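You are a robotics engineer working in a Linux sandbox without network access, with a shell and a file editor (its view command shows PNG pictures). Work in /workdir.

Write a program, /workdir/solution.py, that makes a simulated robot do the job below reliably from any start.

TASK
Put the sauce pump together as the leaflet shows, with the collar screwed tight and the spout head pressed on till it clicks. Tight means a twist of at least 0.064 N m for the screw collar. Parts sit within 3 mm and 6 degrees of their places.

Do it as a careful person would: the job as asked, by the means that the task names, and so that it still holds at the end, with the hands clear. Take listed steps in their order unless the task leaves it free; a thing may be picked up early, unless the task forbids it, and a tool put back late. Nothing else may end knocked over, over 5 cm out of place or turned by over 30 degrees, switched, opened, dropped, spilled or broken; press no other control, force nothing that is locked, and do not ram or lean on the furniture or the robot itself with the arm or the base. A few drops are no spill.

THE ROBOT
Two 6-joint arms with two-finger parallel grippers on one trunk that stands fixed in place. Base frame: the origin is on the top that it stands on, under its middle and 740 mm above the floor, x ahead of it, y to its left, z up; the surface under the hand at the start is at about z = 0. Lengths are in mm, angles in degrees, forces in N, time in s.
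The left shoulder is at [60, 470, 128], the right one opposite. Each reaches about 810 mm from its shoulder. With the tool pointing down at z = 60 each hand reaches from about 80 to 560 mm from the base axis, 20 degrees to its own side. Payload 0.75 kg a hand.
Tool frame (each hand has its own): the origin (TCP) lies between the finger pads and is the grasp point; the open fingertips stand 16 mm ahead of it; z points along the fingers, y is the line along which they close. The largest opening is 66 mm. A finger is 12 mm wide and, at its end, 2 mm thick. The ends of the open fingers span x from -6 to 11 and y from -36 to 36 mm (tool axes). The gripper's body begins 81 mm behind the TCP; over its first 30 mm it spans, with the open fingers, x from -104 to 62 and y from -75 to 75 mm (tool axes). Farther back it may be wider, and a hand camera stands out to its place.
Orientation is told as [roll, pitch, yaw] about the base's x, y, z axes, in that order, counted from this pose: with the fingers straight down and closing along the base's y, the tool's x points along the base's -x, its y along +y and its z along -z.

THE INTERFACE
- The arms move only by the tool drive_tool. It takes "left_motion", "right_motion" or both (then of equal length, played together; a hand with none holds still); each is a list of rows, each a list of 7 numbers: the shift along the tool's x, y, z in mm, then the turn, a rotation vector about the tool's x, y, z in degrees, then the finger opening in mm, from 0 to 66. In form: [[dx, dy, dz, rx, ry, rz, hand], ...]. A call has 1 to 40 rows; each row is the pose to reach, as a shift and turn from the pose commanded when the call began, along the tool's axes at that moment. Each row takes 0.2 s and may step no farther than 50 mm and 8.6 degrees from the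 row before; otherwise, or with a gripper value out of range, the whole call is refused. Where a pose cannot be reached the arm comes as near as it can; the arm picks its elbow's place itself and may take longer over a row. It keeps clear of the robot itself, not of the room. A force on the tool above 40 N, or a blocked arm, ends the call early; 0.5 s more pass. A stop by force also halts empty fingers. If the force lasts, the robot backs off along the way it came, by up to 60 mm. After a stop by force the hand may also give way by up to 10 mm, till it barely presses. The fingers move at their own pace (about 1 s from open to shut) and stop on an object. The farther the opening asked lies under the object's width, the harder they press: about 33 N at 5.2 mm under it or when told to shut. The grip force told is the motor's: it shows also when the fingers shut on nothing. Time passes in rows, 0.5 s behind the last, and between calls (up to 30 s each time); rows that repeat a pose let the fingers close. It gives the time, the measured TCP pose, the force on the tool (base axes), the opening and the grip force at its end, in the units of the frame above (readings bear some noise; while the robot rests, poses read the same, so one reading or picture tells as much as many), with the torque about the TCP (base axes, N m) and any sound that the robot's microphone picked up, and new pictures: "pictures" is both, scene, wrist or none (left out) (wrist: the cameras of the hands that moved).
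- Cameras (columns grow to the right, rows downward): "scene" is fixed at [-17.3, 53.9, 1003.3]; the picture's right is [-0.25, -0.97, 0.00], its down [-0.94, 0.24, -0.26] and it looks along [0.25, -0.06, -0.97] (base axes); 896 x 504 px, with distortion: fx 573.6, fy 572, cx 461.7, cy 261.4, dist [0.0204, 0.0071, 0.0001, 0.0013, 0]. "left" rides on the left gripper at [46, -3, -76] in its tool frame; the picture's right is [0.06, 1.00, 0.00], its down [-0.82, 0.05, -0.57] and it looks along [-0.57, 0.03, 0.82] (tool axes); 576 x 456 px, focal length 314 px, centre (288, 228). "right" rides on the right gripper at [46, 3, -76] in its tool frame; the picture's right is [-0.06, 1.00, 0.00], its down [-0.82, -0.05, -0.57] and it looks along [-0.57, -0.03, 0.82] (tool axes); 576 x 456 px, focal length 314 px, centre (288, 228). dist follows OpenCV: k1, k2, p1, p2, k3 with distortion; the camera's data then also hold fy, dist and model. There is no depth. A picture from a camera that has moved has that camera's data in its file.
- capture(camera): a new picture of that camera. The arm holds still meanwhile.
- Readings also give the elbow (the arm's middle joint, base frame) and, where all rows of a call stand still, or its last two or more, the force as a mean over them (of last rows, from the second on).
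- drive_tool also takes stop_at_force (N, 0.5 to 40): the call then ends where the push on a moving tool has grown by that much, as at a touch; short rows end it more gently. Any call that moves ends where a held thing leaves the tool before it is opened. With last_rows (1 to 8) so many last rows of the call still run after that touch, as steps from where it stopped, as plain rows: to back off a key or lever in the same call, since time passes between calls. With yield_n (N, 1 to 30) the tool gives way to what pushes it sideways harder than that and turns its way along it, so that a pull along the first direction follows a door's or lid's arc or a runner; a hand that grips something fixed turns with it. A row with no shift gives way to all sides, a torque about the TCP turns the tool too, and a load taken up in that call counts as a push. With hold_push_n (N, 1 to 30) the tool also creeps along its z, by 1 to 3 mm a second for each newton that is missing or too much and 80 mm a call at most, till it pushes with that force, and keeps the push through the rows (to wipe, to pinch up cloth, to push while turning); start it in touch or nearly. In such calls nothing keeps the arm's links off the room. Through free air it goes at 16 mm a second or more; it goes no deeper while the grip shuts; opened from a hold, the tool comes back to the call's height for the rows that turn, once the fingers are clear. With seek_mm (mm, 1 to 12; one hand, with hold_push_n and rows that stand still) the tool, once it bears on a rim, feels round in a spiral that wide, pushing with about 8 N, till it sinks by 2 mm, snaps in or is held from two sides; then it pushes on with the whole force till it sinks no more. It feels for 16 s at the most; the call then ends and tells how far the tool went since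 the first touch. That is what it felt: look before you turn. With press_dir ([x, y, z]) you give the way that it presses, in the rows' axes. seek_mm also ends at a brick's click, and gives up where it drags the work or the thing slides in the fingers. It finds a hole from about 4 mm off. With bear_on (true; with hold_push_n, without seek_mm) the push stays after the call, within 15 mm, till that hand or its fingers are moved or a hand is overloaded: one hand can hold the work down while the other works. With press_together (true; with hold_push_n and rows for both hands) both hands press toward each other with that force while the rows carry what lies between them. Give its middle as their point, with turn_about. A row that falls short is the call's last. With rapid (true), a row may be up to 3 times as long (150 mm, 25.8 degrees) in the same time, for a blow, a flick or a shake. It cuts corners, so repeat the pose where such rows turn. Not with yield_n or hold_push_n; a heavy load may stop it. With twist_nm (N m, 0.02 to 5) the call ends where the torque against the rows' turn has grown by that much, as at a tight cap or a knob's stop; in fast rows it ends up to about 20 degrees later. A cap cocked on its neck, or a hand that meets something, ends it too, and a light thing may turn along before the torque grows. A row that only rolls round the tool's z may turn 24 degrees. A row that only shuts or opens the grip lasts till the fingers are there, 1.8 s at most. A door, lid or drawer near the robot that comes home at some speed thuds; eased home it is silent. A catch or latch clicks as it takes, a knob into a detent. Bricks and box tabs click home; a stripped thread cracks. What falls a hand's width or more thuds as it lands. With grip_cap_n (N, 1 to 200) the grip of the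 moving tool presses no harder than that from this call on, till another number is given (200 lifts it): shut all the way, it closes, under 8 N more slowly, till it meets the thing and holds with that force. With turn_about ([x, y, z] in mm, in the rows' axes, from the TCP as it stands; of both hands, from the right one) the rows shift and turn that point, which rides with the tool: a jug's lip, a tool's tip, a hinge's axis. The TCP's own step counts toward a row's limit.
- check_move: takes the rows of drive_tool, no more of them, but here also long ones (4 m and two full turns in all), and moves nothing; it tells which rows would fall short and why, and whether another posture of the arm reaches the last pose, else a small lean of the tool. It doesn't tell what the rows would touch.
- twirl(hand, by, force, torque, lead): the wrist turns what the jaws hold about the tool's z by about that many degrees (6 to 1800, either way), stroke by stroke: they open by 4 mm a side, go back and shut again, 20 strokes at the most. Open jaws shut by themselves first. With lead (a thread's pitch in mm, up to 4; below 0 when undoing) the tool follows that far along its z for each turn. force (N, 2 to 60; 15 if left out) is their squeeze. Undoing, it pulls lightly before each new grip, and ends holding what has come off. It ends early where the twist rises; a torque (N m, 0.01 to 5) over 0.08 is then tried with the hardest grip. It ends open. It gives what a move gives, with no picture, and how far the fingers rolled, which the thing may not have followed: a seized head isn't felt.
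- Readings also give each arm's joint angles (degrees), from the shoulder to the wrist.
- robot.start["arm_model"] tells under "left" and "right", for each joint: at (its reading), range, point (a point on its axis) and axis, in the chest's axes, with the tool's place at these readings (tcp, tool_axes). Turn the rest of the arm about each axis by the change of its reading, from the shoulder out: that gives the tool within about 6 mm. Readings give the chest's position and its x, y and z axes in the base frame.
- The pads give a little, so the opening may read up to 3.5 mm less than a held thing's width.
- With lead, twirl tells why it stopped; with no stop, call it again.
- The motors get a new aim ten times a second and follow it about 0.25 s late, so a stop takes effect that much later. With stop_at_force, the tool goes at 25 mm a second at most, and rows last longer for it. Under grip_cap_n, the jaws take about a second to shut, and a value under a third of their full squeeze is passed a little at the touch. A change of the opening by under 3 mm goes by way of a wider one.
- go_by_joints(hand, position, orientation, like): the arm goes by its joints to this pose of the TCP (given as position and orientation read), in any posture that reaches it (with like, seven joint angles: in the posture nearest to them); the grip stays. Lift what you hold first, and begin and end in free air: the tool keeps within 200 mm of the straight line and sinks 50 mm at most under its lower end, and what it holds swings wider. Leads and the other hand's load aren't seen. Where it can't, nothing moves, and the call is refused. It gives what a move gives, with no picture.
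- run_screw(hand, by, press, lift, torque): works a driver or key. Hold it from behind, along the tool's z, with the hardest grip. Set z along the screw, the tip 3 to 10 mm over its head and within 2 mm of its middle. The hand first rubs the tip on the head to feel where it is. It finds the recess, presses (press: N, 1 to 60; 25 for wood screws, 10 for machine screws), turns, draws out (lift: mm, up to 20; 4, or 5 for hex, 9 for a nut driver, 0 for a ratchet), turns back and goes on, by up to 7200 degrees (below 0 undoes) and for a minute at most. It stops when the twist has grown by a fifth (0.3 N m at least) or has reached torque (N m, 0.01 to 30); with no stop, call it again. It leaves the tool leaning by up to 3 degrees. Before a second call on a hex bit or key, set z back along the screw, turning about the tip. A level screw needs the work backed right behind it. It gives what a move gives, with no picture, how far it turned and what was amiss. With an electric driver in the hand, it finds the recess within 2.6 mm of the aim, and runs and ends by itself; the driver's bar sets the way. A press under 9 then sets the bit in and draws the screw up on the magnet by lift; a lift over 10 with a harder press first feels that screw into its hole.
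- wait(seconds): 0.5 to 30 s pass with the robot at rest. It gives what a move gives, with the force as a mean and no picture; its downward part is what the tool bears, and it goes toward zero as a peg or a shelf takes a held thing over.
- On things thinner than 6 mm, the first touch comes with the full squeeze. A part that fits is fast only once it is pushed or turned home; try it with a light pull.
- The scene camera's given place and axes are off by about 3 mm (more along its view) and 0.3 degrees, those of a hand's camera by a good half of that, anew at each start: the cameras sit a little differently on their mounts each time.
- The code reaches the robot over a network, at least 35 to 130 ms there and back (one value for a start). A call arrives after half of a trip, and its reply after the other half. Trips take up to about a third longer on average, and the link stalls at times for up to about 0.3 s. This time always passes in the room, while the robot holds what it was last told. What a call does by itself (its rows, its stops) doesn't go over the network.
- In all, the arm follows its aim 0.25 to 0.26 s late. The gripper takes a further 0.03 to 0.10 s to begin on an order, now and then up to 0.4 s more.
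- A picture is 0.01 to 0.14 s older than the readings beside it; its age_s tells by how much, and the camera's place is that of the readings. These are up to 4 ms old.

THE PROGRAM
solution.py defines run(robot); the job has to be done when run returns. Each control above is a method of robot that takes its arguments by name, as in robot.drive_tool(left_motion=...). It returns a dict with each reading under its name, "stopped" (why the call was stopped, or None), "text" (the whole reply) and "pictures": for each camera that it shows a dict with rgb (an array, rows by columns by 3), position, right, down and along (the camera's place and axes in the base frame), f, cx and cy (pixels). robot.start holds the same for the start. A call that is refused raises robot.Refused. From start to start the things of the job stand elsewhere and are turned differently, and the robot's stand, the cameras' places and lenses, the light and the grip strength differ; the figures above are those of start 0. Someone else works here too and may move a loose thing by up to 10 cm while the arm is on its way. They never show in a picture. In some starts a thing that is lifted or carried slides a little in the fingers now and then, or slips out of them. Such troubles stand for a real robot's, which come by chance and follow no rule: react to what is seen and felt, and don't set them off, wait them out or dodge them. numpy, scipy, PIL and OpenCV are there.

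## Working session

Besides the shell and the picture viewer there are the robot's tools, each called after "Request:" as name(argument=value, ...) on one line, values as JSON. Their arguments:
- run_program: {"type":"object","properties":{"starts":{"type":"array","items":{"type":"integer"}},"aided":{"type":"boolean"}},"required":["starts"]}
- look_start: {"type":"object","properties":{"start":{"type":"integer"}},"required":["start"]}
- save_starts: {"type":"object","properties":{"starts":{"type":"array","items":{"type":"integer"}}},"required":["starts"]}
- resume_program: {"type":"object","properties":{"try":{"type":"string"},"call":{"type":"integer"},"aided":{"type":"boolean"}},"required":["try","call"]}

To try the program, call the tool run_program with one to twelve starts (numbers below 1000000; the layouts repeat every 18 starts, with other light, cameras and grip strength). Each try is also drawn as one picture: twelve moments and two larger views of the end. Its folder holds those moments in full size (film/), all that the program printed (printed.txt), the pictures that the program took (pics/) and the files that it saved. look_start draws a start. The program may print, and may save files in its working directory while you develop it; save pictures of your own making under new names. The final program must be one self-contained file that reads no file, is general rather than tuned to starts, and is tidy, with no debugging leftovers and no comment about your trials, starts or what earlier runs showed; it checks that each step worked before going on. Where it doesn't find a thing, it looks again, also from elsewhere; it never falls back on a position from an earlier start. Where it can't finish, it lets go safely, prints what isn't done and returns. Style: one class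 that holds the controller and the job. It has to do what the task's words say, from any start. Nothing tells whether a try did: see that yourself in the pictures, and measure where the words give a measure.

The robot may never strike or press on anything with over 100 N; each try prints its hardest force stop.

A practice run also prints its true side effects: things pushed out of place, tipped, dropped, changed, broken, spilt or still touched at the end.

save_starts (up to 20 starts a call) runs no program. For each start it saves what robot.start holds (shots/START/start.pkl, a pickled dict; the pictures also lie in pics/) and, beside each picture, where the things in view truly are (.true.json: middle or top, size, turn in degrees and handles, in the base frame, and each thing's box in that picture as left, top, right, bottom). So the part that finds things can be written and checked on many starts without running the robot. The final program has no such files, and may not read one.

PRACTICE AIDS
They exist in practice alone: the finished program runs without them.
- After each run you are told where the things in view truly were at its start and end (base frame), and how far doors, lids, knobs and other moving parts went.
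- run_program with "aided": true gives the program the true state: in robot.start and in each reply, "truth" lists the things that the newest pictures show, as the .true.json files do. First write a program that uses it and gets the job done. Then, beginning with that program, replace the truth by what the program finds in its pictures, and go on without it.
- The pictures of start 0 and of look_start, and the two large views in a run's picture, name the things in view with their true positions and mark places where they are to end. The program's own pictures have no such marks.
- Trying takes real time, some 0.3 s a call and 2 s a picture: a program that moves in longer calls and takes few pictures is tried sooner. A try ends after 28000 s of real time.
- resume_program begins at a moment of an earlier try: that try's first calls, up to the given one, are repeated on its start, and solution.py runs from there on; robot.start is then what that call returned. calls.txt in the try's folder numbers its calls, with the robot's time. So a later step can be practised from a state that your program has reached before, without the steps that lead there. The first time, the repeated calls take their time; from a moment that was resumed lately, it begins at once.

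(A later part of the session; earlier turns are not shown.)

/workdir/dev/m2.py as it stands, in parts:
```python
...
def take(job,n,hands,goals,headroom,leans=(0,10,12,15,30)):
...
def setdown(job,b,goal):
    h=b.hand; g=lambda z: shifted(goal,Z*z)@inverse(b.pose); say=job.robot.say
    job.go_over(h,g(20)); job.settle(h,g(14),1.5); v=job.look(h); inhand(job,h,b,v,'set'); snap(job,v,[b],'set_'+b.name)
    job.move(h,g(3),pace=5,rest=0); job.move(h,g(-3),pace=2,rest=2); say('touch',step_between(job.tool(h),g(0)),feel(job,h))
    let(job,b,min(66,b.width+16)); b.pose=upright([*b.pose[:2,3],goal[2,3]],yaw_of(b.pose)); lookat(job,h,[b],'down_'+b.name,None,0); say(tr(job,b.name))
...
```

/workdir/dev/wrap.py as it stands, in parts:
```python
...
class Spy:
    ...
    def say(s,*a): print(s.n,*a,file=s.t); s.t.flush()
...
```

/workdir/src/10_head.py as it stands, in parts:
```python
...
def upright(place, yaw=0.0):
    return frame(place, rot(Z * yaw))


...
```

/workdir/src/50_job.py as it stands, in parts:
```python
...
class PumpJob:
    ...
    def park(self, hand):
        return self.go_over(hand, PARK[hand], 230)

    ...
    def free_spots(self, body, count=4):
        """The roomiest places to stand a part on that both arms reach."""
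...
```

```bash
cd /workdir; cat src/50_job.py
```

```text
# ---------------------------------------------------------------- the job

# What the joints' commands must lead by: always, and in the direction in which they move.
SAG = np.array([0, -.95, -.4, 0, -.12, 0])
FRICTION = np.array([.2, .65, .45, .25, .25, .15])
RUN_UP = np.array([.6, -.9, -.7, .7, .8, .7])
LOWEST_JOINTS, HIGHEST_JOINTS = np.array([-165, -90, 22, -100, 8, -168]), np.array([165, 66, 160, 100, 120, 168])
PARK = {hand: frame([300, 440 * side, 260], pointing(0)) for hand, side in SIDE.items()}
OPEN = 66.0

# The hand as balls in tool axes (x, y, z, radius); a finger's y counts from its inner face.
FINGER_BALLS = np.array([[0, 1, 14.5, 1.6], [7.3, 1, 14.5, 1.6], [-1, 3.5, 7, 3.5], [7, 3.5, 7, 3.5], [-3, 6, -2, 5],
                         [7, 6, -2, 5], [-7, 11, -14, 8], [8, 11, -14, 8], [-12, 15, -30, 11], [11, 15, -30, 11],
                         [-15, 19, -48, 14], [14, 19, -48, 14], [0, 20, -68, 16]])
PALM_BALLS = np.array([[0, y, -88, 22] for y in range(-60, 61, 24)] + [[50, 0, -82, 15], [32, 0, -84, 10]]
                      + [[x, y, z, 22] for x, z in ((-92, -116), (-65, -125)) for y in (-12, 12)]
                      + [[0, 0, z, 42] for z in (-125, -165, -205)])
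PINCH = np.array([3.6, 0, 9.0])

# Where a part may be pinched: height on its axis, width there, and the tool's leans from that axis.
PINCHES = {"lid": [(21.5, 49.6, (0, 10))],
           "barrel": [(95.5, 31, (0, 12)), (45, 32, (45, 60, 90))],
           "ball": [(9.5, 16, (0, 15, 30))],
           "spring": [(27, 24.6, (0, 12)), (22, 24.6, (45,))],
           "plunger": [(68, 11.6, (0, 12)), (40, 11.6, (45, 60, 90))],
           "collar": [(10, 42, (0,))],
           "head": [(23, 33.7, (0, 12))]}


class Unfinished(Exception):
    pass


def within_limits(joints):
    return joints is not None and (joints > LOWEST_JOINTS).all() and (joints < HIGHEST_JOINTS).all()


def looking_at(point, yaw, pitch, distance):
    """The tool's pose from which the hand's camera sees the point between the fingertips."""
    axes = pointing(yaw, pitch)
    return frame(point - axes @ (np.array([46, 0, -76]) + distance * unit(np.array([-.5, 0, .87]))), axes)


def hand_balls(gap):
    finger = FINGER_BALLS + [0, gap / 2, 0, 0]
    return np.vstack([np.stack([finger, finger * [1, -1, 1, 1]], 1).reshape(-1, 4), PALM_BALLS])


def extremes(form, pose):
    """The lowest and the highest point of a shape in this pose."""
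    heights = [carry(pose, form.ball * Z)[2] + side * form.ball for side in (1, -1)] * bool(form.ball)
    for low, high in form.blocks:
        reach = abs(pose[2, :3]) @ (high - low) / 2
        heights += [carry(pose, (low + high) / 2)[2] + side * reach for side in (1, -1)]
    for part in form.rods:
        reach = part.radius * np.sqrt(max(0.0, 1 - (pose[2, :3] @ part.axis) ** 2))
        heights += [carry(pose, part.start + part.axis * along)[2] + side * reach
                    for along in (0, part.span) for side in (1, -1)]
    return min(heights), max(heights)


def backed(pose, distance):
    return shifted(pose, -distance * pose[:3, 2])


def body_of(name, pose, spread=(.1, .1, 3, 5, 5, .3)):
    return Record(name=name, shape=SHAPES[name], pose=pose, guess=pose, spread=np.array(spread, float), hand=None)


class PumpJob:
    def __init__(self, robot):
        self.robot = robot
        self.errors = {"left": 0 * ERROR_SPREAD, "right": 0 * ERROR_SPREAD, "scene": 0 * SCENE_SPREAD}
        self.things, self.loose, self.built = {}, set(PINCHES), []
        self.note(robot.start)
        self.command = dict(self.read)
        self.goal = dict(self.joints)
        self.way = {hand: np.zeros(6) for hand in SIDE}
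        self.trim = {hand: np.zeros(6) for hand in SIDE}
        self.opening = {hand: OPEN for hand in SIDE}

    # ------------------------------------------------------------ readings and pictures

    def note(self, reply):
        self.reply = reply
        self.read = {hand: frame(reply[hand + "_position"], Rotation.from_euler(
            "xyz", reply[hand + "_orientation"], degrees=True).as_matrix() @ DOWN) for hand in SIDE}
        self.joints = {hand: np.array(reply[hand + "_joint angles"], float)[[0, 1, 3, 4, 5, 6]] for hand in SIDE}
        return reply

    def tool(self, hand):
        return arm_error(hand, self.joints[hand], self.errors[hand])[0] @ self.read[hand]

    def gap(self, hand):
        return self.reply[hand + "_finger_gap"]

    def look(self, camera):
        if camera in SIDE:
            still = {camera + "_motion": [[0] * 6 + [self.opening[camera]]]}
            reply, gap = self.note(self.robot.drive_tool(**still, pictures="wrist")), self.gap(camera)
        else:
            reply, gap = self.robot.capture(camera=camera), None
        view = make_view(camera, reply["pictures"][camera], self.read, self.joints, gap)
        set_camera(view, self.errors)
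        return view

    # ------------------------------------------------------------ moving

    def joints_to(self, hand, pose):
        """The readings at which the tool truly has this pose, or None if the arm can't take it."""
        joints = joints_for(hand, shifted(pose, -25 * unit(pose[:3, 3] - SHOULDER[hand])))
        for _ in range(3):
            if joints is not None:
                joints = joints_for(hand, inverse(arm_error(hand, joints, self.errors[hand])[0]) @ pose)
        return joints if within_limits(joints) else None

    def drive(self, hand, commands, **options):
        """Plays commanded joint angles, one row each."""
        poses = [chain(hand, joints)[0] for joints in commands]
        for first in range(0, len(poses), 40):
            steps = [inverse(self.command[hand]) @ pose for pose in poses[first:first + 40]]
            rows = [[*step[:3, 3].tolist(), *rotvec(step).tolist(), self.opening[hand]] for step in steps]
            reply = self.note(self.robot.drive_tool(**{hand + "_motion": rows}, pictures="none", **options))
            self.command[hand] = poses[first + len(rows) - 1]
            if reply["stopped"]:
                self.command[hand], self.goal[hand], self.way[hand] = self.read[hand], self.joints[hand], np.zeros(6)
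                return False
        return True

    def leading(self, hand, path):
        """The commands that make the joints follow this path against their friction."""
        commands = []
        for joints in path:
            change = (joints - self.goal[hand]) / .06
            self.way[hand] = (self.way[hand] + change * (abs(change) > .15)).clip(-1, 1)
            self.goal[hand] = joints
            commands.append(joints + SAG + self.trim[hand] + FRICTION * self.way[hand])
        return commands

    def line_to(self, hand, start, end, pace):
        """Joint angles along a straight line of the tool, at most pace mm apart."""
        first, last = chain(hand, start)[0][:3, 3], chain(hand, end)[0][:3, 3]
        count = int(max(length(last - first) / pace, length(end - start) / min(6.0, pace / 2))) + 1
        path = []
        for share in np.arange(1, count) / count:
            between = start + share * (end - start)
            straight = joints_for(hand, frame(first + share * (last - first), chain(hand, between)[0][:3, :3]))
            path.append(straight if within_limits(straight) and abs(straight - between).max() < 40 else between)
        return path + [end]

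    def move(self, hand, *poses, pace=32.0, rest=1, **options):
        """Takes the tool along straight lines through these poses."""
        path = [self.goal[hand]]
        for pose in poses:
            end = self.joints_to(hand, pose)
            if end is None:
                raise Unfinished("a pose is out of reach")
            path += self.line_to(hand, path[-1], end, pace)
        return self.drive(hand, self.leading(hand, path[1:] + path[-1:] * rest), **options)

    def settle(self, hand, pose, tolerance=.5, tries=4):
        """Brings the tool exactly to a pose in free air; each try comes from a little above and aside."""
        end = self.joints_to(hand, pose)
        if end is None:
            raise Unfinished("a pose is out of reach")
        for _ in range(tries):
            path = self.line_to(hand, self.goal[hand], end + RUN_UP, 25)
            path += [end + RUN_UP * share for share in (1, .7, .4, .15, 0, 0)]
            commands = self.leading(hand, path)
            self.way[hand][[0, 3, 5]] = 0
            if not self.drive(hand, commands + self.leading(hand, [end])):
                return False
            miss = step_between(self.tool(hand), pose)
            if max(length(miss[3:5]), abs(miss[5]) / 2, length(miss[:3])) < tolerance:
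                break
            self.trim[hand] = (self.trim[hand] + .9 * (end - joints_for(hand, self.read[hand]))).clip(-1.5, 1.5)
        return True

    def grip(self, hand, opening, **options):
        self.opening[hand] = float(opening)
        return self.drive(hand, self.leading(hand, [self.goal[hand]]), **options)

    def held(self, hand):
        return next((body for body in self.things.values() if body.hand == hand), None)

    def world_pose(self, body):
        return self.tool(body.hand) @ body.pose if body.hand else body.pose

    def ceiling(self, start, end):
        """The height above which nothing stands between two places, even if a loose part was moved meanwhile."""
        way = np.linspace(start[:2], end[:2], 20)
        return max([40.0] + [extremes(body.shape, body.pose)[1] for body in self.solids() if not body.hand
                             and (body.name in self.loose or length(way - body.pose[:2, 3]).min() < 190)])

    def go_over(self, hand, pose, height=0.0):
        """Goes up till hand and load clear everything, across, and down to the pose."""
        here, load = self.tool(hand), self.held(hand)
        hanging = max([18.0] + [one[2, 3] - extremes(load.shape, one @ load.pose)[0] for one in (here, pose) if load])
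        height = max(height, self.ceiling(here[:3, 3], pose[:3, 3]) + 18 + hanging)
        stops = [shifted(one, Z * (height - one[2, 3])) for one in (here, pose) if one[2, 3] < height - 3]
        for number, stop in enumerate(stops):
            while self.joints_to(hand, stop) is None and length(stop[:2, 3] - SHOULDER[hand][:2]) > 300:
                stop = shifted(stop, -10 * unit((stop[:3, 3] - SHOULDER[hand]) * [1, 1, 0]))
            stops[number] = stop
        return self.move(hand, *stops, pose)

    def park(self, hand):
        return self.go_over(hand, PARK[hand], 230)

    # ------------------------------------------------------------ getting to know the table

    def solids(self):
        return [body for body in self.things.values() if "tray" not in body.name]

    def survey(self, hand, targets):
        views = []
        for point, yaw, pitch, distance in targets:
            for lean in (0, -10, -20, -30):
                pose = looking_at(np.array(point, float), yaw, pitch + lean, distance)
                if self.joints_to(hand, pose) is not None:
                    self.go_over(hand, pose, 170)
                    views.append(self.look(hand))
                    break
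        self.park(hand)
        return views

    def calibrate(self, views):
        large = [self.things[name] for name in ("jar", "lid", "lid tray", "parts tray")]
        for hand in SIDE:
            self.errors[hand] = rough_errors([view for view in views if view.name == hand], large, large[:2])
        for view in views:
            set_camera(view, self.errors)
        adjust(views, large, large[:2], self.errors, (6, 5, 4, 3, 2, 1.5, 1, 1), True)


    # ------------------------------------------------------------ planning

    def room(self, pose, gap, without=()):
        """How much room the hand has in this pose, counted more strictly for its bulky parts."""
        balls = hand_balls(gap)
        centres, margins = carry(pose, balls[:, :3]), balls[:, 3] + (-balls[:, 2] / 12).clip(0, 6)
        above = (centres[:, 2] - margins).min() - self.floor_at(pose[:3, 3])
        return min([20 * above] + [
            (clearance(body.shape, carry(inverse(self.world_pose(body)), centres)) - margins).min()
            * (2 if "tray" in body.name else 1) for body in self.things.values() if body.name not in without])

    def strain(self, hand, pose):
        """A cost for how awkward a pose is for the arm; infinite where it can't take it."""
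        joints = joints_for(hand, pose)
        if not within_limits(joints) or joints[2] < 30 and self.joints_to(hand, pose) is None:
            return np.inf
        return (max(0.0, 50 - joints[2]) / 14) ** 2 + (joints[5] / 110) ** 4 + (joints[3] / 50) ** 2

    def grasps(self, body, leans):
        """Ways to take a body with the jaws level: the tool's pose in the body's frame, the width, the lean."""
        turns = range(0, 360, 90 if body.name == "lid" else 15)
        for height, width, allowed in PINCHES[body.name]:
            for lean in {side * one for one in allowed for side in (1, -1) if one in leans}:
                for turn in turns:
                    if body.name == "head" and abs(wrap(turn, 180)) > 45:
                        continue
                    yield frame(height * Z, pointing(turn, lean)) @ frame(-PINCH), width, lean

    def plan(self, body, hands, goals, leans, headroom):
        """The easiest hand, grasp and goal with which to take a body to one of the goals, or None."""
        best = None
        for grasp, width, lean in self.grasps(body, leans):
            taking = body.pose @ grasp
            for hand in hands:
                cost = (abs(lean) / 8 + self.strain(hand, taking) + self.strain(hand, backed(taking, 45))
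                        + .2 * (hand == "right"))
                if best and cost >= best.cost or cost == np.inf:
                    continue
                spare, room = max(((spare, min(self.room(backed(taking, back), min(OPEN, width + spare), [body.name])
                                               for back in (0, 20, 45))) for spare in (22, 14, 8)),
                                  key=lambda one: min(one[1], 8) + one[0] / 5)
                if room < .5:
                    continue
                cost += (22 - spare) / 5 + 12 / (room + .5)
                for goal, extra in goals:
                    total = cost + extra + self.strain(hand, shifted(goal @ grasp, Z * headroom))
                    if total < (best.cost if best else np.inf) and self.strain(hand, goal @ grasp) < np.inf:
                        total += 12 / max(.01, self.room(goal @ grasp, width + 14, [body.name, *self.built]))
                        if total < (best.cost if best else 100):
                            best = Record(cost=total, hand=hand, grasp=grasp, goal=goal, width=width,
                                          opening=min(OPEN, width + spare))
        return best

    def floor_at(self, place):
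        """The height of what a part stands on here."""
        trays = [self.things[name] for name in ("parts tray", "lid tray")]
        return 4.0 * any((abs(carry(inverse(tray.pose), place)[:2]) < [83, 128]).all() for tray in trays)

    def free_spots(self, body, count=4):
        """The roomiest places to stand a part on that both arms reach."""
        spots = np.array([[x, y, 0.0] for x in range(90, 420, 10) for y in range(-100, 100, 10)])
        spots[:, 2] = [self.floor_at(spot) for spot in spots]
        worth = np.full(len(spots), 70.0)
        for other in self.things.values():
            local = carry(inverse(self.world_pose(other)), spots + 5 * Z)
            if "tray" in other.name:
                worth = np.minimum(worth, 3 * (clearance(other.shape, local) - 22))
            elif other is not body:
                worth = np.minimum(worth, clearance(other.shape, local) - 20)
        farthest = np.max([length(spots[:, :2] - SHOULDER[hand][:2]) for hand in SIDE], 0)
        worth -= .8 * (farthest - 515).clip(0)
        chosen = []
        for _ in range(count):
            chosen.append((spots[worth.argmax()], (70 - worth.max()) / 12))
            worth[length(spots - chosen[-1][0]) < 35] = -np.inf
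        return chosen
```

```bash
cd /workdir; cat dev/wrap.py dev/m1.py dev/m2.py dev/x3.py dev/x4.py dev/build.sh dev/c.sh
```

```text
# ---------------------------------------------------------------- DEV
import pickle, time, os, sys, traceback, glob
np.set_printoptions(precision=2, suppress=True, linewidth=200)
TN={'sauce jar':'jar','pump lid':'lid','pump barrel':'barrel','valve ball':'ball','pump spring':'spring','plunger':'plunger','screw collar':'collar','spout head':'head','green parts tray':'parts tray','green lid tray':'lid tray'}
def true_pose(t):
    n=TN[t['name']]; p=np.array([*t['centre'][:2],t['foot_top_z'][0]]); yaw=t['yaw']
    if n=='head':
        yaw-=90; p[:2]-=27.5*np.array([np.cos(np.radians(yaw)),np.sin(np.radians(yaw))])
    return upright(p,yaw)
class Spy:
    def __init__(s,robot):
        s.r=robot; s.n=0; s.truth={}; s.Refused=robot.Refused; s.start=robot.start; s.f=open('log.pkl','wb'); s.t=open('dev.txt','w'); s.put('start',{},robot.start)
    def put(s,name,kw,r):
        e={k:v for k,v in r.items() if k!='pictures'}; e['call']=name; e['kw']=kw; e['n']=s.n
        e['pictures']={c:{**{k:v for k,v in p.items() if k!='rgb'},'png':cv2.imencode('.png',np.asarray(p['rgb'])[:,:,::-1])[1].tobytes()} for c,p in (r.get('pictures') or {}).items()}
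        for t in r.get('truth') or []: s.truth[TN.get(t['name'],t['name'])]=t
        pickle.dump(e,s.f); s.f.flush()
        extra=[l for l in r.get('text','').split('\n') if not l.startswith(('left','right','time_s','chest')) and l.strip()]
        if extra and name!='start': s.say('  >>',name,' | '.join(extra)[:400])
    def say(s,*a): print(s.n,*a,file=s.t); s.t.flush()
    def __getattr__(s,name):
        f=getattr(s.r,name)
        def call(**kw):
            r=f(**kw); s.n+=1; s.put(name,kw,r); return r
        return call
def dots(im,uv,col=(255,0,255),sc=1,org=(0,0),r=8):
    for u,v in uv:
        if abs(u)<3000 and abs(v)<3000: cv2.circle(im,(int(round(((u-org[0]+.5)*sc-.5)*8)),int(round(((v-org[1]+.5)*sc-.5)*8))),r,col,-1,cv2.LINE_AA,3)
def snap(job,v,bodies,tag,others=None):
    im=cv2.resize(v.rgb,None,fx=2,fy=2,interpolation=cv2.INTER_CUBIC)
    for b,col in zip(bodies,[(255,0,255),(0,255,255)]*9):
        rows,pl,n=seen_edges(v,b,job.solids() if others is None else others); dots(im,pl[in_sight(v,pl)&(rows[:,9]>0)],col,2)
    os.makedirs('ov',exist_ok=True); cv2.imwrite(f'ov/{job.robot.n:04d}_{tag}.jpg',im[:,:,::-1],[1,88])
def checkpoint(job,tag):
    pickle.dump(({k:v for k,v in job.__dict__.items() if k!='robot'},job.robot.truth),open(f'ck_{tag}.pkl','wb')); job.robot.say('CHECKPOINT',tag)
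def restore(job,path):
    d,t=pickle.load(open(path,'rb')); job.__dict__.update(d); job.robot.truth={**t,**job.robot.truth}; job.note(job.robot.start)
    for b in job.things.values(): b.shape=SHAPES[b.name]
def tr(job,n):
    t=job.robot.truth[n]; return f"{n}:{t['centre']} z{t['foot_top_z']} yaw{t['yaw']} tilt{t['tilt']}"
def feel(job,h): return f"F{np.array(job.reply[h+'_ft_force'])} M{np.array(job.reply[h+'_moment'])} gap{job.gap(h)} g{job.reply[h+'_grip_force']}"
GR={'lid':(31,66),'barrel':(104.5,56),'ball':(18.5,36),'spring':(39,44),'plunger':(82,36),'collar':(19,62),'head':(33,56)}
def lookat(job,h,bodies,tag,views=None,reach=8):
    v=job.look(h); V=(views or [])+[v]
    for b in bodies:
        b.guess=b.pose
        if not b.hand and reach: search([v],b,job.solids(),grid(0,0,0,(reach,1),(reach,1),0))
    adjust(V,bodies,job.solids(),job.errors,(3,2,1.5,1,1))
    for b in bodies: job.robot.say(tag,b.name,'moved',step_between(b.guess,b.pose),'match %.2f seen %.0f'%(b.match,b.seen),'doubt',b.doubt,'at',b.pose[:3,3])
    snap(job,v,bodies,tag); return V
def pick(job,h,n,yaw,pitch=0,cap=200):
    b=job.things[n]; z,op=GR[n]; job.opening[h]=float(op); say=job.robot.say
    g=lambda: frame(b.pose[:3,3]+Z*(z-16),pointing(yaw,pitch))@frame([-3.6,0,-16])
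    job.go_over(h,shifted(g(),Z*60),180); job.look(h)
    b.pose=true_pose(job.robot.truth[n]) if length(true_pose(job.robot.truth[n])[:2,3]-b.pose[:2,3])>10 else b.pose
    b.spread=np.array([.1,.1,3,5,5,1.])
    job.move(h,shifted(g(),Z*60)); V=lookat(job,h,[b],'hover_'+n)
    job.settle(h,shifted(g(),Z*28),1); lookat(job,h,[b],'near_'+n,V,0); say(tr(job,n))
    job.settle(h,shifted(g(),Z*22),.7); say('settled',step_between(job.tool(h),shifted(g(),Z*22)),'trim',job.trim[h])
    job.move(h,g(),pace=8); say('down',step_between(job.tool(h),g()),feel(job,h))
    job.grip(h,0,grip_cap_n=cap); say('shut',step_between(job.tool(h),g()),feel(job,h))
    b.pose=inverse(job.tool(h))@b.pose; b.hand=h; say('grip',b.pose[:3,3]); b.spread=np.array([.7,2,1,2,.7,2.])
    job.move(h,shifted(g0:=job.tool(h),Z*12),pace=6,rest=0); job.move(h,shifted(g0,Z*50),pace=15); say('lifted',step_between(job.tool(h),shifted(g0,Z*50)),feel(job,h))
    lookat(job,h,[b],'held_'+n); say(tr(job,n))
def release(job,h,n,op):
    b=job.things[n]; b.pose=job.tool(h)@b.pose; b.hand=None; job.grip(h,op); t=job.tool(h)
    job.move(h,shifted(t,Z*30),pace=8)
def begin(job):
    say=job.robot.say
    for h in SIDE: job.park(h)
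    sc=job.look('scene')
    for n,t in job.robot.truth.items():
        if n in SHAPES: job.things[n]=body_of(n,true_pose(t))
    J,Ld,T=(job.things[n].pose[:3,3] for n in ('jar','lid','parts tray'))
    V=job.survey('left',[(Ld,-20,25,260),(Ld,-110,5,240),(J+Z*60,-130,20,240),(J+Z*60,-40,0,240),(J+Z*60,40,10,240),(J+Z*60,-70,30,260)])
    V+=job.survey('right',[(T+[0,-90,0],0,25,280),(T+[-60,0,0],120,15,260),(T+[0,60,0],60,25,280),(T+[60,0,0],-30,10,260),(T,30,-10,280),(J+Z*60,60,-10,260)])
    t=time.time(); job.calibrate(V+[sc]); say('cal',len(V),time.time()-t,job.errors)
    for n in ('jar','lid','lid tray','parts tray'): b=job.things[n]; say(n,step_between(b.guess,b.pose),b.match)
    checkpoint(job,'cal')
def lower(job,h,n,seat,base,heights,depths,tag):
    b=job.things[n]; say=job.robot.say; V=[]
    g=lambda z: shifted(seat(),Z*z)@inverse(b.pose)
    job.go_over(h,g(heights[0]),g(heights[0])[2,3])
    for z in heights:
        job.settle(h,g(z),.5); say('settled',z,step_between(job.tool(h),g(z)),'trim',job.trim[h])
        V=lookat(job,h,[b]+base,f'{tag}{z}',V,0); say(tr(job,n),tr(job,base[0].name))
    job.settle(h,g(heights[-1]),.4); say('settled',step_between(job.tool(h),g(heights[-1])))
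    for z in depths:
        job.move(h,g(z),pace=4,rest=2); say('lower',z,step_between(job.tool(h),g(z)),feel(job,h))
    v=job.look(h); snap(job,v,[b]+base,tag+'_end'); say(tr(job,n),tr(job,base[0].name))
def nearest(yaw,to,period): return to+wrap(yaw-to,period)
def safe(f):
    def run(robot):
        job=PumpJob(Spy(robot))
        try: f(job)
        except Exception: job.robot.say(traceback.format_exc()); print(traceback.format_exc()[-600:])
    return run
class Lost(Exception): pass
def sync(job,n):
    b=job.things[n]; t=job.robot.truth[n]
    if t['tilt']>10 and n!='ball': raise Lost(f'{n} tilted {t}')
    if length(true_pose(t)[:2,3]-b.pose[:2,3])>8: job.robot.say('MOVED',n,b.pose[:3,3],t['centre']); b.pose=true_pose(t); return True
def inhand(job,h,b,v,tag):
    b.guess=b.pose; b.spread=np.array([.7,2,1,2,.7,2.]); old=b.pose
    if job.gap(h)<b.width-6: raise Lost(f'{b.name} slipped out at {tag} {tr(job,b.name)}')
    search([v],b,job.solids(),grid(0,(4,2),0,(3,1),0,(12,1))); b.guess=b.pose
    adjust([v],[b],job.solids(),job.errors,(3,2,1.5,1,1))
    job.robot.say(tag,'inhand',b.name,step_between(old,b.pose),'match %.2f seen %.0f'%(b.match,b.seen),'at',b.pose[:3,3],'world',job.world_pose(b)[:3,3],tr(job,b.name))
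def take(job,n,hands,goals,headroom,leans=(0,10,12,15,30)):
    b=job.things[n]; say=job.robot.say
    for attempt in range(3):
        t=time.time(); P=job.plan(b,hands,goals(),leans,headroom)
        if P is None: return None
        h=P.hand; job.opening[h]=P.opening; say('plan',n,h,'cost %.1f'%P.cost,'open',P.opening,job.joints_to(h,b.pose@P.grasp),'t %.1f'%(time.time()-t))
        g=lambda: b.pose@P.grasp
        job.go_over(h,backed(g(),45)); v=job.look(h)
        if sync(job,n): continue
        b.spread=np.array([.1,.1,3,5,5,1.]); V=lookat(job,h,[b],'hover_'+n)
        job.settle(h,backed(g(),22),1); lookat(job,h,[b],'near_'+n,V,0); say(tr(job,n))
        if sync(job,n): continue
        job.settle(h,backed(g(),22),.8); job.move(h,g(),pace=8)
        job.grip(h,0,grip_cap_n=200); say('shut',step_between(job.tool(h),g()),feel(job,h))
        b.pose=inverse(job.tool(h))@b.pose; b.hand=h; b.width=P.width; say('grip',b.pose[:3,3])
        g0=job.tool(h); job.move(h,shifted(g0,Z*12),pace=6,rest=0); job.move(h,shifted(g0,Z*35),pace=12)
        v=job.look(h); snap(job,v,[b],'held_'+n); inhand(job,h,b,v,'held')
        return P
def level(job,b,goal):
    h=b.hand; now=job.world_pose(b); return goal@inverse(b.pose)
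def setdown(job,b,goal):
    h=b.hand; g=lambda z: shifted(goal,Z*z)@inverse(b.pose); say=job.robot.say
    job.go_over(h,g(20)); job.settle(h,g(14),1.5); v=job.look(h); inhand(job,h,b,v,'set'); snap(job,v,[b],'set_'+b.name)
    job.move(h,g(3),pace=5,rest=0); job.move(h,g(-3),pace=2,rest=2); say('touch',step_between(job.tool(h),g(0)),feel(job,h))
    let(job,b,min(66,b.width+16)); b.pose=upright([*b.pose[:2,3],goal[2,3]],yaw_of(b.pose)); lookat(job,h,[b],'down_'+b.name,None,0); say(tr(job,b.name))
def let(job,b,op,up=45):
    h=b.hand; t=job.tool(h); job.goal[h]=job.joints_to(h,t); job.grip(h,0)
    b.pose=job.tool(h)@b.pose; b.hand=None; job.grip(h,op); job.move(h,backed(t,20),pace=5,rest=0); job.move(h,backed(t,up),pace=12)
def fetch(job,n,goals,headroom,leans=(0,10,12,15,30)):
    b=job.things[n]
    P=take(job,n,['left'],goals,headroom,leans)
    if P is None:
        job.park('left'); spots=job.free_spots(b); job.robot.say('spots',spots)
        P=take(job,n,['right'],lambda:[(upright(p,y),c) for p,c in spots for y in range(0,360,30)],30)
        setdown(job,b,P.goal); job.park('right')
        P=take(job,n,['left'],goals,headroom,leans)
    return P
def insert(job,b,goal,base,heights,depths,tag):
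    h=b.hand; say=job.robot.say; rel=inverse(base.pose)@goal; V=[]
    g=lambda z: shifted(base.pose@rel,Z*z)@inverse(b.pose)
    job.go_over(h,g(heights[0])); base.spread=np.array([.3,.3,2,3,3,1.]); base.guess=base.pose
    for z in heights:
        job.settle(h,g(z),.7); v=job.look(h); inhand(job,h,b,v,f'{tag}{z}'); V.append(v); old=base.pose
        if b.name!='lid': adjust([v],[base],job.solids(),job.errors,(4,3,2,1.5,1,1)); say('base',base.name,step_between(old,base.pose),'match %.2f seen %.0f'%(base.match,base.seen),base.pose[:3,3],base.doubt,tr(job,base.name))
        snap(job,v,[b,base],f'{tag}{z}')
    job.settle(h,g(heights[-1]),.45); say('settled',step_between(job.tool(h),g(heights[-1])))
    for z in depths:
        job.move(h,g(z),pace=4,rest=2); say('lower',z,step_between(job.tool(h),g(z)),feel(job,h),tr(job,b.name))
    v=job.look(h); snap(job,v,[b,base],tag+'_end'); say(tr(job,base.name))
    return g
def rounds(base,z,step=15): return lambda:[(base.pose@upright([0,0,z],y),0) for y in range(0,360,step)]
def do_lid(job):
    T=job.things; lid,jar=T['lid'],T['jar']; job.built=['jar']
    P=fetch(job,'lid',rounds(jar,77,180),25); insert(job,lid,P.goal,jar,(25,13),(4,0,-4),'lid'); let(job,lid,66)
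    lid.pose=P.goal; lid.spread=np.array([.3,.3,2,3,3,1.]); lookat(job,'left',[lid],'lid_on',None,0); job.robot.say(tr(job,'lid')); job.loose.discard('lid'); job.built+=['lid']; checkpoint(job,'lid')
def do_barrel(job):
    T=job.things; lid,b=T['lid'],T['barrel']
    P=fetch(job,'barrel',rounds(lid,-53,90),90); job.robot.say('yaw belief',yaw_of(job.world_pose(b)))
    insert(job,b,P.goal,lid,(105,90),(70,40,20,12,4,0,-4),'barrel'); let(job,b,50); b.pose=P.goal
    b.spread=np.array([.3,.3,2,3,3,1.]); lookat(job,'left',[b],'barrel_in',None,0); job.robot.say(tr(job,'barrel')); job.loose.discard('barrel'); job.built+=['barrel']; checkpoint(job,'barrel')
def do_drop(job,n,z,heights,depths,op):
    T=job.things; base,b=T['barrel'],T[n]
    P=fetch(job,n,rounds(base,z),heights[0]); insert(job,b,P.goal,base,heights,depths,n); let(job,b,op,30)
    t=job.robot.truth[n]; b.pose=upright([*base.pose[:2,3],t['foot_top_z'][0]]); v=job.look('left'); snap(job,v,[base],n+'_in'); job.robot.say(tr(job,n),tr(job,'spring'),tr(job,'barrel')); job.loose.discard(n); job.built+=[n]; checkpoint(job,n)
@safe
def run(job):
    begin(job); do_lid(job); do_barrel(job)
    do_drop(job,'ball',102,(25,10),(3,),26); do_drop(job,'spring',85,(45,25),(15,8,0),34); do_drop(job,'plunger',60,(70,50),(38,25,10,0,-10),30)
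@safe
def run(job):
    restore(job,'/workdir/runs/012_start4/ck_plunger.pkl'); T=job.things; say=job.robot.say; h='left'
    T['ball'].pose=upright([197,223,0])
    base,b=T['barrel'],T['collar']
    global inhand
    def inhand(job,h,b,v,tag):
        b.guess=b.pose; b.spread=np.array([.3,.5,.3,.7,.3,2.]); old=b.pose
        adjust([v],[b],job.solids(),job.errors,(3,2,1.5,1,1))
        job.robot.say(tag,'inhand',b.name,step_between(old,b.pose),'match %.2f seen %.0f'%(b.match,b.seen),'at',b.pose[:3,3],'world',job.world_pose(b)[:3,3],tr(job,b.name))
    P=fetch(job,'collar',rounds(base,102),65); say('goal joints',job.joints_to(h,P.goal@P.grasp))
    g=insert(job,b,P.goal,T['plunger'],(70,56),(44,30,15,5,2,0,-3,-6),'collar'); job.g=[g(0)]; checkpoint(job,'collar_on')
    # turn clockwise seen from above
    t0=g(-6); c=job.world_pose(b)[:3,3]; q0=job.joints[h][5]
    for a in range(20,161,20):
        pose=frame(c,rot(Z*-a))@frame(-c)@shifted(t0,-Z*a/120)
        if job.joints_to(h,pose) is None: break
        ok=job.move(h,pose,pace=12,rest=1); t=job.tool(h)
        say('turn',a,step_between(t,pose),feel(job,h),tr(job,'collar'),tr(job,'jar')[-20:])
    v=job.look(h); snap(job,v,[base],'turned'); checkpoint(job,'turned')
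#!/bin/bash
cd /workdir
if [ -z "$1" ]; then cat src/[1-9]*.py > solution.py; else cat src/[1-8]*.py dev/wrap.py "$@" > solution.py; fi
python -c "compile(open('solution.py').read(),'s','exec')"
sed -E 's/ doubt \[[^]]*\]//; s/ +/ /g; s/\[ /[/g; s/\.0([],])/\1/g' | cut -c1-${1:-230}
```

```bash
cd /workdir; cat dev/lib.py dev/ov.py; cat runs/013_start4/dev.txt | head -30; cat runs/012_start4/dev.txt | bash dev/c.sh 200 | tail -30
```

```text
import glob, os, pickle, json, sys, time
for _f in sorted(glob.glob('/workdir/src/[1-4]*.py')):
    exec(compile(open(_f).read(), _f, 'exec'))
np.set_printoptions(precision=2, suppress=True, linewidth=200)
def load(run):
    L = pickle.load(open(glob.glob(f'/workdir/runs/{run}/log.pkl')[0],'rb'))
    for e in L:
        for c,p in e.get('pictures',{}).items():
            p['rgb'] = cv2.imdecode(np.frombuffer(p['png'],np.uint8),1)[:,:,::-1].copy()
    return L
def mont(ims,cols,out='/workdir/view/a.png'):
    H=max(i.shape[0] for i in ims); W=max(i.shape[1] for i in ims)
    rows=(len(ims)+cols-1)//cols
    M=np.zeros((H*rows,W*cols,3),np.uint8)
    for k,i in enumerate(ims): M[k//cols*H:k//cols*H+i.shape[0],k%cols*W:k%cols*W+i.shape[1]]=i if i.ndim==3 else i[...,None]
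    cv2.imwrite(out,M[:,:,::-1])
def dots(im,uv,col=(255,0,255),sc=1,org=(0,0),r=8):
    for u,v in uv:
        if abs(u)<3000 and abs(v)<3000: cv2.circle(im,(int(round(((u-org[0]+.5)*sc-.5)*8)),int(round(((v-org[1]+.5)*sc-.5)*8))),r,col,-1,cv2.LINE_AA,3)
    return im
def label(im,s):
    im=np.ascontiguousarray(im); cv2.putText(im,str(s),(3,13),0,.45,(0,0,0),3); cv2.putText(im,str(s),(3,13),0,.45,(255,255,0),1); return im
exec(open('/workdir/dev/shapes.py').read())
def read_of(e,h): return frame(e[h+'_position'],Rotation.from_euler('xyz',e[h+'_orientation'],degrees=True).as_matrix()@DOWN)
def view_of(e,c,errors=None):
    rd={h:read_of(e,h) for h in SIDE}; q={h:np.array(e[h+'_joint angles'])[[0,1,3,4,5,6]] for h in SIDE}
    v=make_view(c,e['pictures'][c],rd,q,e[c+'_finger_gap'] if c!='scene' else 0)
    set_camera(v,errors or noerr()); return v
def noerr(): return dict(left=np.zeros(20),right=np.zeros(20),scene=np.zeros(6))
def show(v,bodies,others=(),sc=1,crop=None,gamma=1,flip=False,found=False):
    im=v.rgb if gamma==1 else (255*(v.rgb/255.)**gamma).astype(np.uint8)
    org=(0,0)
    if crop is not None:
        c,w=crop; c=project(v,np.array(c,float))[0] if len(c)==3 else c
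        org=(int(c[0]-w/2),int(c[1]-w/2)); im=cv2.warpAffine(im,np.array([[1.,0,-org[0]],[0,1,-org[1]]]),(w,w))
    im=cv2.resize(im,None,fx=sc,fy=sc,interpolation=cv2.INTER_CUBIC if sc>1 else cv2.INTER_AREA)
    for b in bodies:
        rows,pl,n=seen_edges(v,b,others); k=(in_sight(v,pl)|(b.shape is v.fingers))&(rows[:,9]>0)
        dots(im,pl[k],(255,0,255),sc,org,7)
    return np.ascontiguousarray(im[::-1,::-1]) if flip else im
TN={'sauce jar':'jar','pump lid':'lid','pump barrel':'barrel','valve ball':'ball','pump spring':'spring','plunger':'plunger','screw collar':'collar','spout head':'head','green parts tray':'parts tray','green lid tray':'lid tray'}
def true_pose(t):
    n=TN[t['name']]; p=np.array([*t['centre'][:2],t['foot_top_z'][0]]); yaw=t['yaw']
    if n=='head': yaw-=90; p[:2]-=27.5*np.array([np.cos(np.radians(yaw)),np.sin(np.radians(yaw))])
    return upright(p,yaw)
def true_bodies(L,spread=(.1,.1,.4,.5,.5,.2)):
    B={}
    for e in L:
        for t in e.get('truth',[]):
            n=TN.get(t['name'])
            if n and n not in B: B[n]=Record(name=n,shape=mk(n.split()[-1]),pose=true_pose(t),guess=true_pose(t),spread=np.array(spread),hand=None)
    return B
def loadlog(run,pics=True):
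    f=open(glob.glob(f'/workdir/runs/{run}/log.pkl')[0],'rb'); L=[]
    while True:
        try: e=pickle.load(f)
        except EOFError: break
        if pics:
            for p in e['pictures'].values(): p['rgb']=cv2.imdecode(np.frombuffer(p['png'],np.uint8),1)[:,:,::-1].copy()
        L.append(e)
    return L
def shot_truth(s):
    T={}
    for k in (s%18,s%18+18):
        for f in glob.glob(f'/workdir/shots/{k}/pics/*.true.json'):
            j=json.load(open(f))
            for t in (j if isinstance(j,list) else j.get('things',j.get('truth'))): T.setdefault(TN.get(t['name'],t['name']),t)
    return T
import sys,glob,cv2,numpy as np
exec(open('/workdir/dev/lib.py').read())
run=sys.argv[1]; sel=sys.argv[2].split(','); sc=float(sys.argv[3]); cols=int(sys.argv[4]); crop=[int(x) for x in sys.argv[5].split(',')] if len(sys.argv)>5 else None
ims=[]
for f in sorted(glob.glob(f'/workdir/runs/{run}/ov/*.jpg')):
    n=f.split('/')[-1][:-4]
    if any((int(n[:4])==int(s) if s.isdigit() else s in n) for s in sel):
        im=cv2.imread(f)[:,:,::-1]
        if crop: im=im[2*crop[1]:2*crop[3],2*crop[0]:2*crop[2]]
        ims.append(label(cv2.resize(im[::-1,::-1],None,fx=sc/2,fy=sc/2,interpolation=cv2.INTER_AREA),(f.split('/')[-3][4:]+' ' if '*' in run else '')+n))
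mont(ims,cols)
1 spots [(array([ 90., -40.,   0.]), np.float64(0.0)), (array([90.,  0.,  0.]), np.float64(0.0)), (array([90., 40.,  0.]), np.float64(0.0)), (array([120., -20.,   0.]), np.float64(0.0))]
1 Traceback (most recent call last):
  File "solution.py", line 975, in run
    try: f(job)
         ~^^^^^
  File "solution.py", line 1063, in run
    P=fetch(job,'collar',rounds(base,102),65); say('goal joints',job.joints_to(h,P.goal@P.grasp))
  File "solution.py", line 1023, in fetch
    setdown(job,b,P.goal); job.park('right')
                  ^^^^^^
AttributeError: 'NoneType' object has no attribute 'goal'

155 hover_plunger plunger moved [-0.04 -0.01 -0. 1.88 -0.97 1.19] match 0.59 seen 108 at [486.88 -207.97 1.19]
158 near_plunger plunger moved [-0.02 -0.06 0.03 -0.17 -0.25 0.77] match 0.60 seen 224 at [486.7 -208.22 1.96]
158 plunger:[485, -207, 43] z[0, 86] yaw-73.0 tilt0
162 shut [0.13 -0.03 -0.02 0.08 -0.37 -0.79] F[1.2 1.1 5.4] M[-0.07 0.2 -0.02] gap10.4 g33.0
162 grip [3.54 -0.22 77.8 ]
165 held inhand plunger [0.25 -0.46 0. -0.4 -0.14 0.71] match 0.61 seen 75 at [3.13 -0.36 78.51] world [485.83 -207.43 34. ] plunger:[484, -206, 76] z[32, 119] yaw-73.0 tilt1
168 set inhand plunger [0.06 -0.25 0. 0.09 0.06 -0.62] match 0.64 seen 76 at [3.22 -0.31 77.89] world [92.43 -1.21 13.97] plunger:[90, -1, 56] z[13, 100] yaw0.0 tilt1
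170 touch [-0.29 0.89 -0.15 -0.82 -1.13 -0.57] F[0.1 4.5 13.4] M[-0.36 0.03 0. ] gap10.4 g32.9
175 down_plunger plunger moved [-0.09 0.11 0. -0.66 -0.54 0.71] match 0.64 seen 107 at [91.34 1.03 0.71]
175 plunger:[90, 1, 43] z[0, 86] yaw1.0 tilt0
176 plan plunger left cost 0.2 open 33.6 [85.51 26.8 81.27 0.37 73.84 -16.06] t 0.1
179 hover_plunger plunger moved [-0.03 -0.03 0.09 -0.16 -1.6 0.86] match 0.56 seen 107 at [91.18 -0.57 1.56]
182 near_plunger plunger moved [-0.05 -0. 0.06 0.02 0.09 1. ] match 0.56 seen 224 at [91.19 -0.48 2.57]
182 plunger:[90, 1, 43] z[0, 86] yaw1.0 tilt0
185 shut [-0.01 0.11 0.09 0.18 0.43 0.3 ] F[0.3 -2.3 5.9] M[0.19 -0.1 0.02] gap10.4 g32.9
185 grip [4. -0.08 76.7 ]
188 held inhand plunger [0.24 -0.65 0.01 -0.22 -0.02 -1.37] match 0.59 seen 77 at [3.78 -0.1 75.33] world [89.68 0.67 37.24] plunger:[89, 1, 76] z[33, 120] yaw1.0 tilt1
193 plunger70 inhand plunger [0.18 0.6 0. -0.14 0. 1.43] match 0.57 seen 77 at [3.65 -0.1 76.77] world [317.58 161.82 155.09] plunger:[315, 163, 197] z[154, 240] yaw45.0 tilt0
193 base barrel [0.01 -0.08 0.02 0.95 -0.67 0.14] match 0.64 seen 80 [319.03 161.4 26.03] [0.26 0.27 2. 0.65 0.65 0.7 ] barrel:[317, 162, 75] z[24, 126] yaw0.0 tilt0
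196 plunger50 inhand plunger [-0.17 -0.38 -0. 0.13 0.1 -1.06] match 0.60 seen 78 at [3.78 0. 75.71] world [318.85 161.12 137.61] plunger:[316, 162, 178] z[135, 221] yaw46.0 tilt1
196 base barrel [-0.02 -0.03 0. 0.36 -0.09 0.02] match 0.62 seen 84 [319.38 161.31 26.05] [0.26 0.26 2. 0.63 0.63 0.63] barrel:[317, 162, 75] z[24, 126] yaw0.0 tilt0
197 settled [0.29 -0.03 -0.1 0.1 -0.2 -0.72]
198 lower 38 [0.29 -0.03 -0.09 -0.26 0.45 -0.52] F[-0.2 -0.2 2.9] M[0.15 0.18 -0.04] gap10.4 g33.0 plunger:[317, 161, 165] z[122, 208] yaw46.0 tilt0
199 lower 25 [0.29 -0.02 -0.08 -0.09 0.68 -1.13] F[0.2 -0.1 3.2] M[0.14 0.15 0. ] gap10.4 g33.4 plunger:[317, 161, 153] z[110, 196] yaw45.0 tilt0
200 lower 10 [0.29 -0.03 -0.07 -0.12 0.63 -1.24] F[-0.1 -0.5 2.7] M[0.11 0.12 0.03] gap10.4 g32.3 plunger:[317, 161, 138] z[95, 181] yaw45.0 tilt0
201 lower 0 [0.54 0.14 -0.06 -0.39 1.15 -4.37] F[1.2 -1.1 14.2] M[0.24 0.3 0.02] gap10.4 g33.0 plunger:[317, 161, 131] z[88, 174] yaw45.0 tilt0
202 lower -10 [1.69 1.12 -0.05 -0.57 1.82 -14.34] F[-0.8 0.8 24.4] M[0.2 0.26 0. ] gap10.4 g32.9 plunger:[318, 161, 131] z[88, 174] yaw45.0 tilt1
203 barrel:[317, 162, 75] z[24, 126] yaw0.0 tilt0
208 plunger:[317, 162, 131] z[88, 174] yaw45.0 tilt0 spring:[317, 163, 70] z[52, 88] yaw-84.0 tilt0 barrel:[317, 162, 75] z[24, 126] yaw0.0 tilt0
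208 CHECKPOINT plunger
```

View /workdir/start0/pics/000_scene.png

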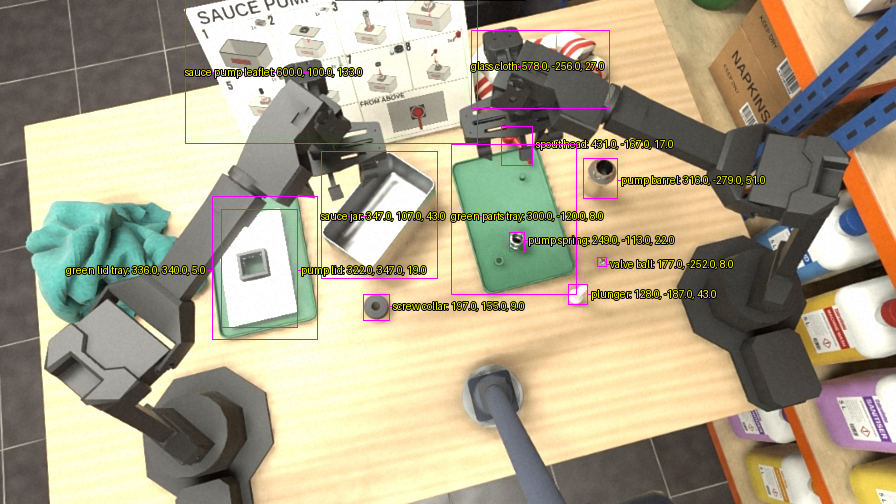

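```bash
cd /workdir; sed -i 's/"collar": \[(10, 42, (0,))\]/"collar": [(10, 42, (0, 15, 30))]/' src/50_job.py
python - <<'E'
s=open('dev/m2.py').read()
s=s.replace("""    P=take(job,n,['left'],goals,headroom,leans)
    if P is None:
        job.park('left'); spots=job.free_spots(b); job.robot.say('spots',spots)
        P=take(job,n,['right'],lambda:[(upright(p,y),c) for p,c in spots for y in range(0,360,30)],30)
        setdown(job,b,P.goal); job.park('right')
""","""    if n=='collar': leans=(0,)
    P=take(job,n,['left'],goals,headroom,leans)
    if P is None:
        job.park('left'); spots=[(np.array([150,0,0.]),0)]; job.robot.say('spots',spots)
        P=take(job,n,['left','right'],lambda:[(upright(p,y),c) for p,c in spots for y in range(0,360,30)],30)
        setdown(job,b,P.goal); job.park(P.hand)
""")
open('dev/m2.py','w').write(s)
E
dev/build.sh dev/m1.py dev/m2.py dev/x4.py; grep -n "208" runs/012_start4/calls.txt | head
```

```text
105:105 208.3 s drive_tool
208:208 388.6 s drive_tool
```

Request:
resume_program(try="012_start4", call=208, aided=true)

```text
start 4: the program ran to its end; ended at 517 s after 68 calls; force stops 0; side effects: sp collar is still touched; picture: runs/014_start4/film.png
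truly, at the start (base frame, mm): sauce jar middle [315.0, 164.0, 43.0], turned -180.0 degrees; pump lid middle [269.0, 340.0, 19.0], turned 2.0 degrees; pump barrel middle [385.0, 40.0, 51.0], turned -68.0 degrees; valve ball middle [441.0, 11.0, 8.0], turned 176.0 degrees; pump spring middle [70.0, -73.0, 18.0], turned -112.0 degrees; plunger middle [485.0, -207.0, 43.0], turned -73.0 degrees; screw collar middle [290.0, 69.0, 9.0], turned -177.0 degrees; spout head middle [86.0, -227.0, 17.0], turned -5.0 degrees; green parts tray middle [300.0, -120.0, 8.0], turned -90.0 degrees; green lid tray middle [269.0, 340.0, 5.0], turned -88.0 degrees; sauce pump leaflet middle [600.0, 100.0, 133.0], turned -90.0 degrees; glass cloth middle [578.0, -256.0, 27.0], its own corners [[540.0, -300.0, 1.0], [548.0, -385.0, 6.0], [612.0, -285.0, 1.0], [522.0, -140.0, 11.0]], 17% lying open; teal t-shirt middle [381.0, 583.0, 44.0], its own corners (two of the hem, then the upper outer ends) [[288.0, 575.0, 3.0], [392.0, 601.0, 2.0], [301.0, 454.0, 12.0], [313.0, 642.0, 1.0]], the middle of its top edge [492.0, 551.0, 5.0], 12% lying open
truly, at the end (base frame, mm): sauce jar middle [315.0, 164.0, 43.0], turned -180.0 degrees; pump lid middle [316.0, 163.0, 92.0], turned 0.0 degrees; pump barrel middle [317.0, 162.0, 75.0], turned 0.0 degrees; valve ball middle [197.0, 223.0, 8.0], turned -124.0 degrees; plunger middle [318.0, 162.0, 131.0], turned 46.0 degrees; screw collar middle [318.0, 161.0, 130.0], turned 35.0 degrees; spout head middle [86.0, -227.0, 17.0], turned -5.0 degrees; green lid tray middle [269.0, 340.0, 5.0], turned -88.0 degrees; sauce pump leaflet middle [600.0, 100.0, 133.0], turned -90.0 degrees; green parts tray middle [300.0, -120.0, 8.0], turned -90.0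 degrees; detergent capsule middle [121.0, -722.0, 296.0], turned 180.0 degrees; box of nitrile gloves middle [480.0, -800.0, 241.0], turned 90.0 degrees; glass cloth middle [578.0, -256.0, 27.0], its own corners [[540.0, -300.0, 1.0], [548.0, -385.0, 6.0], [612.0, -285.0, 1.0], [522.0, -140.0, 11.0]], 17% lying open; detergent capsule middle [-33.0, -722.0, 296.0], turned -179.0 degrees; teal t-shirt middle [381.0, 583.0, 44.0], its own corners (two of the hem, then the upper outer ends) [[288.0, 575.0, 3.0], [392.0, 601.0, 2.0], [301.0, 454.0, 12.0], [313.0, 642.0, 1.0]], the middle of its top edge [492.0, 551.0, 5.0], 12% lying open
```

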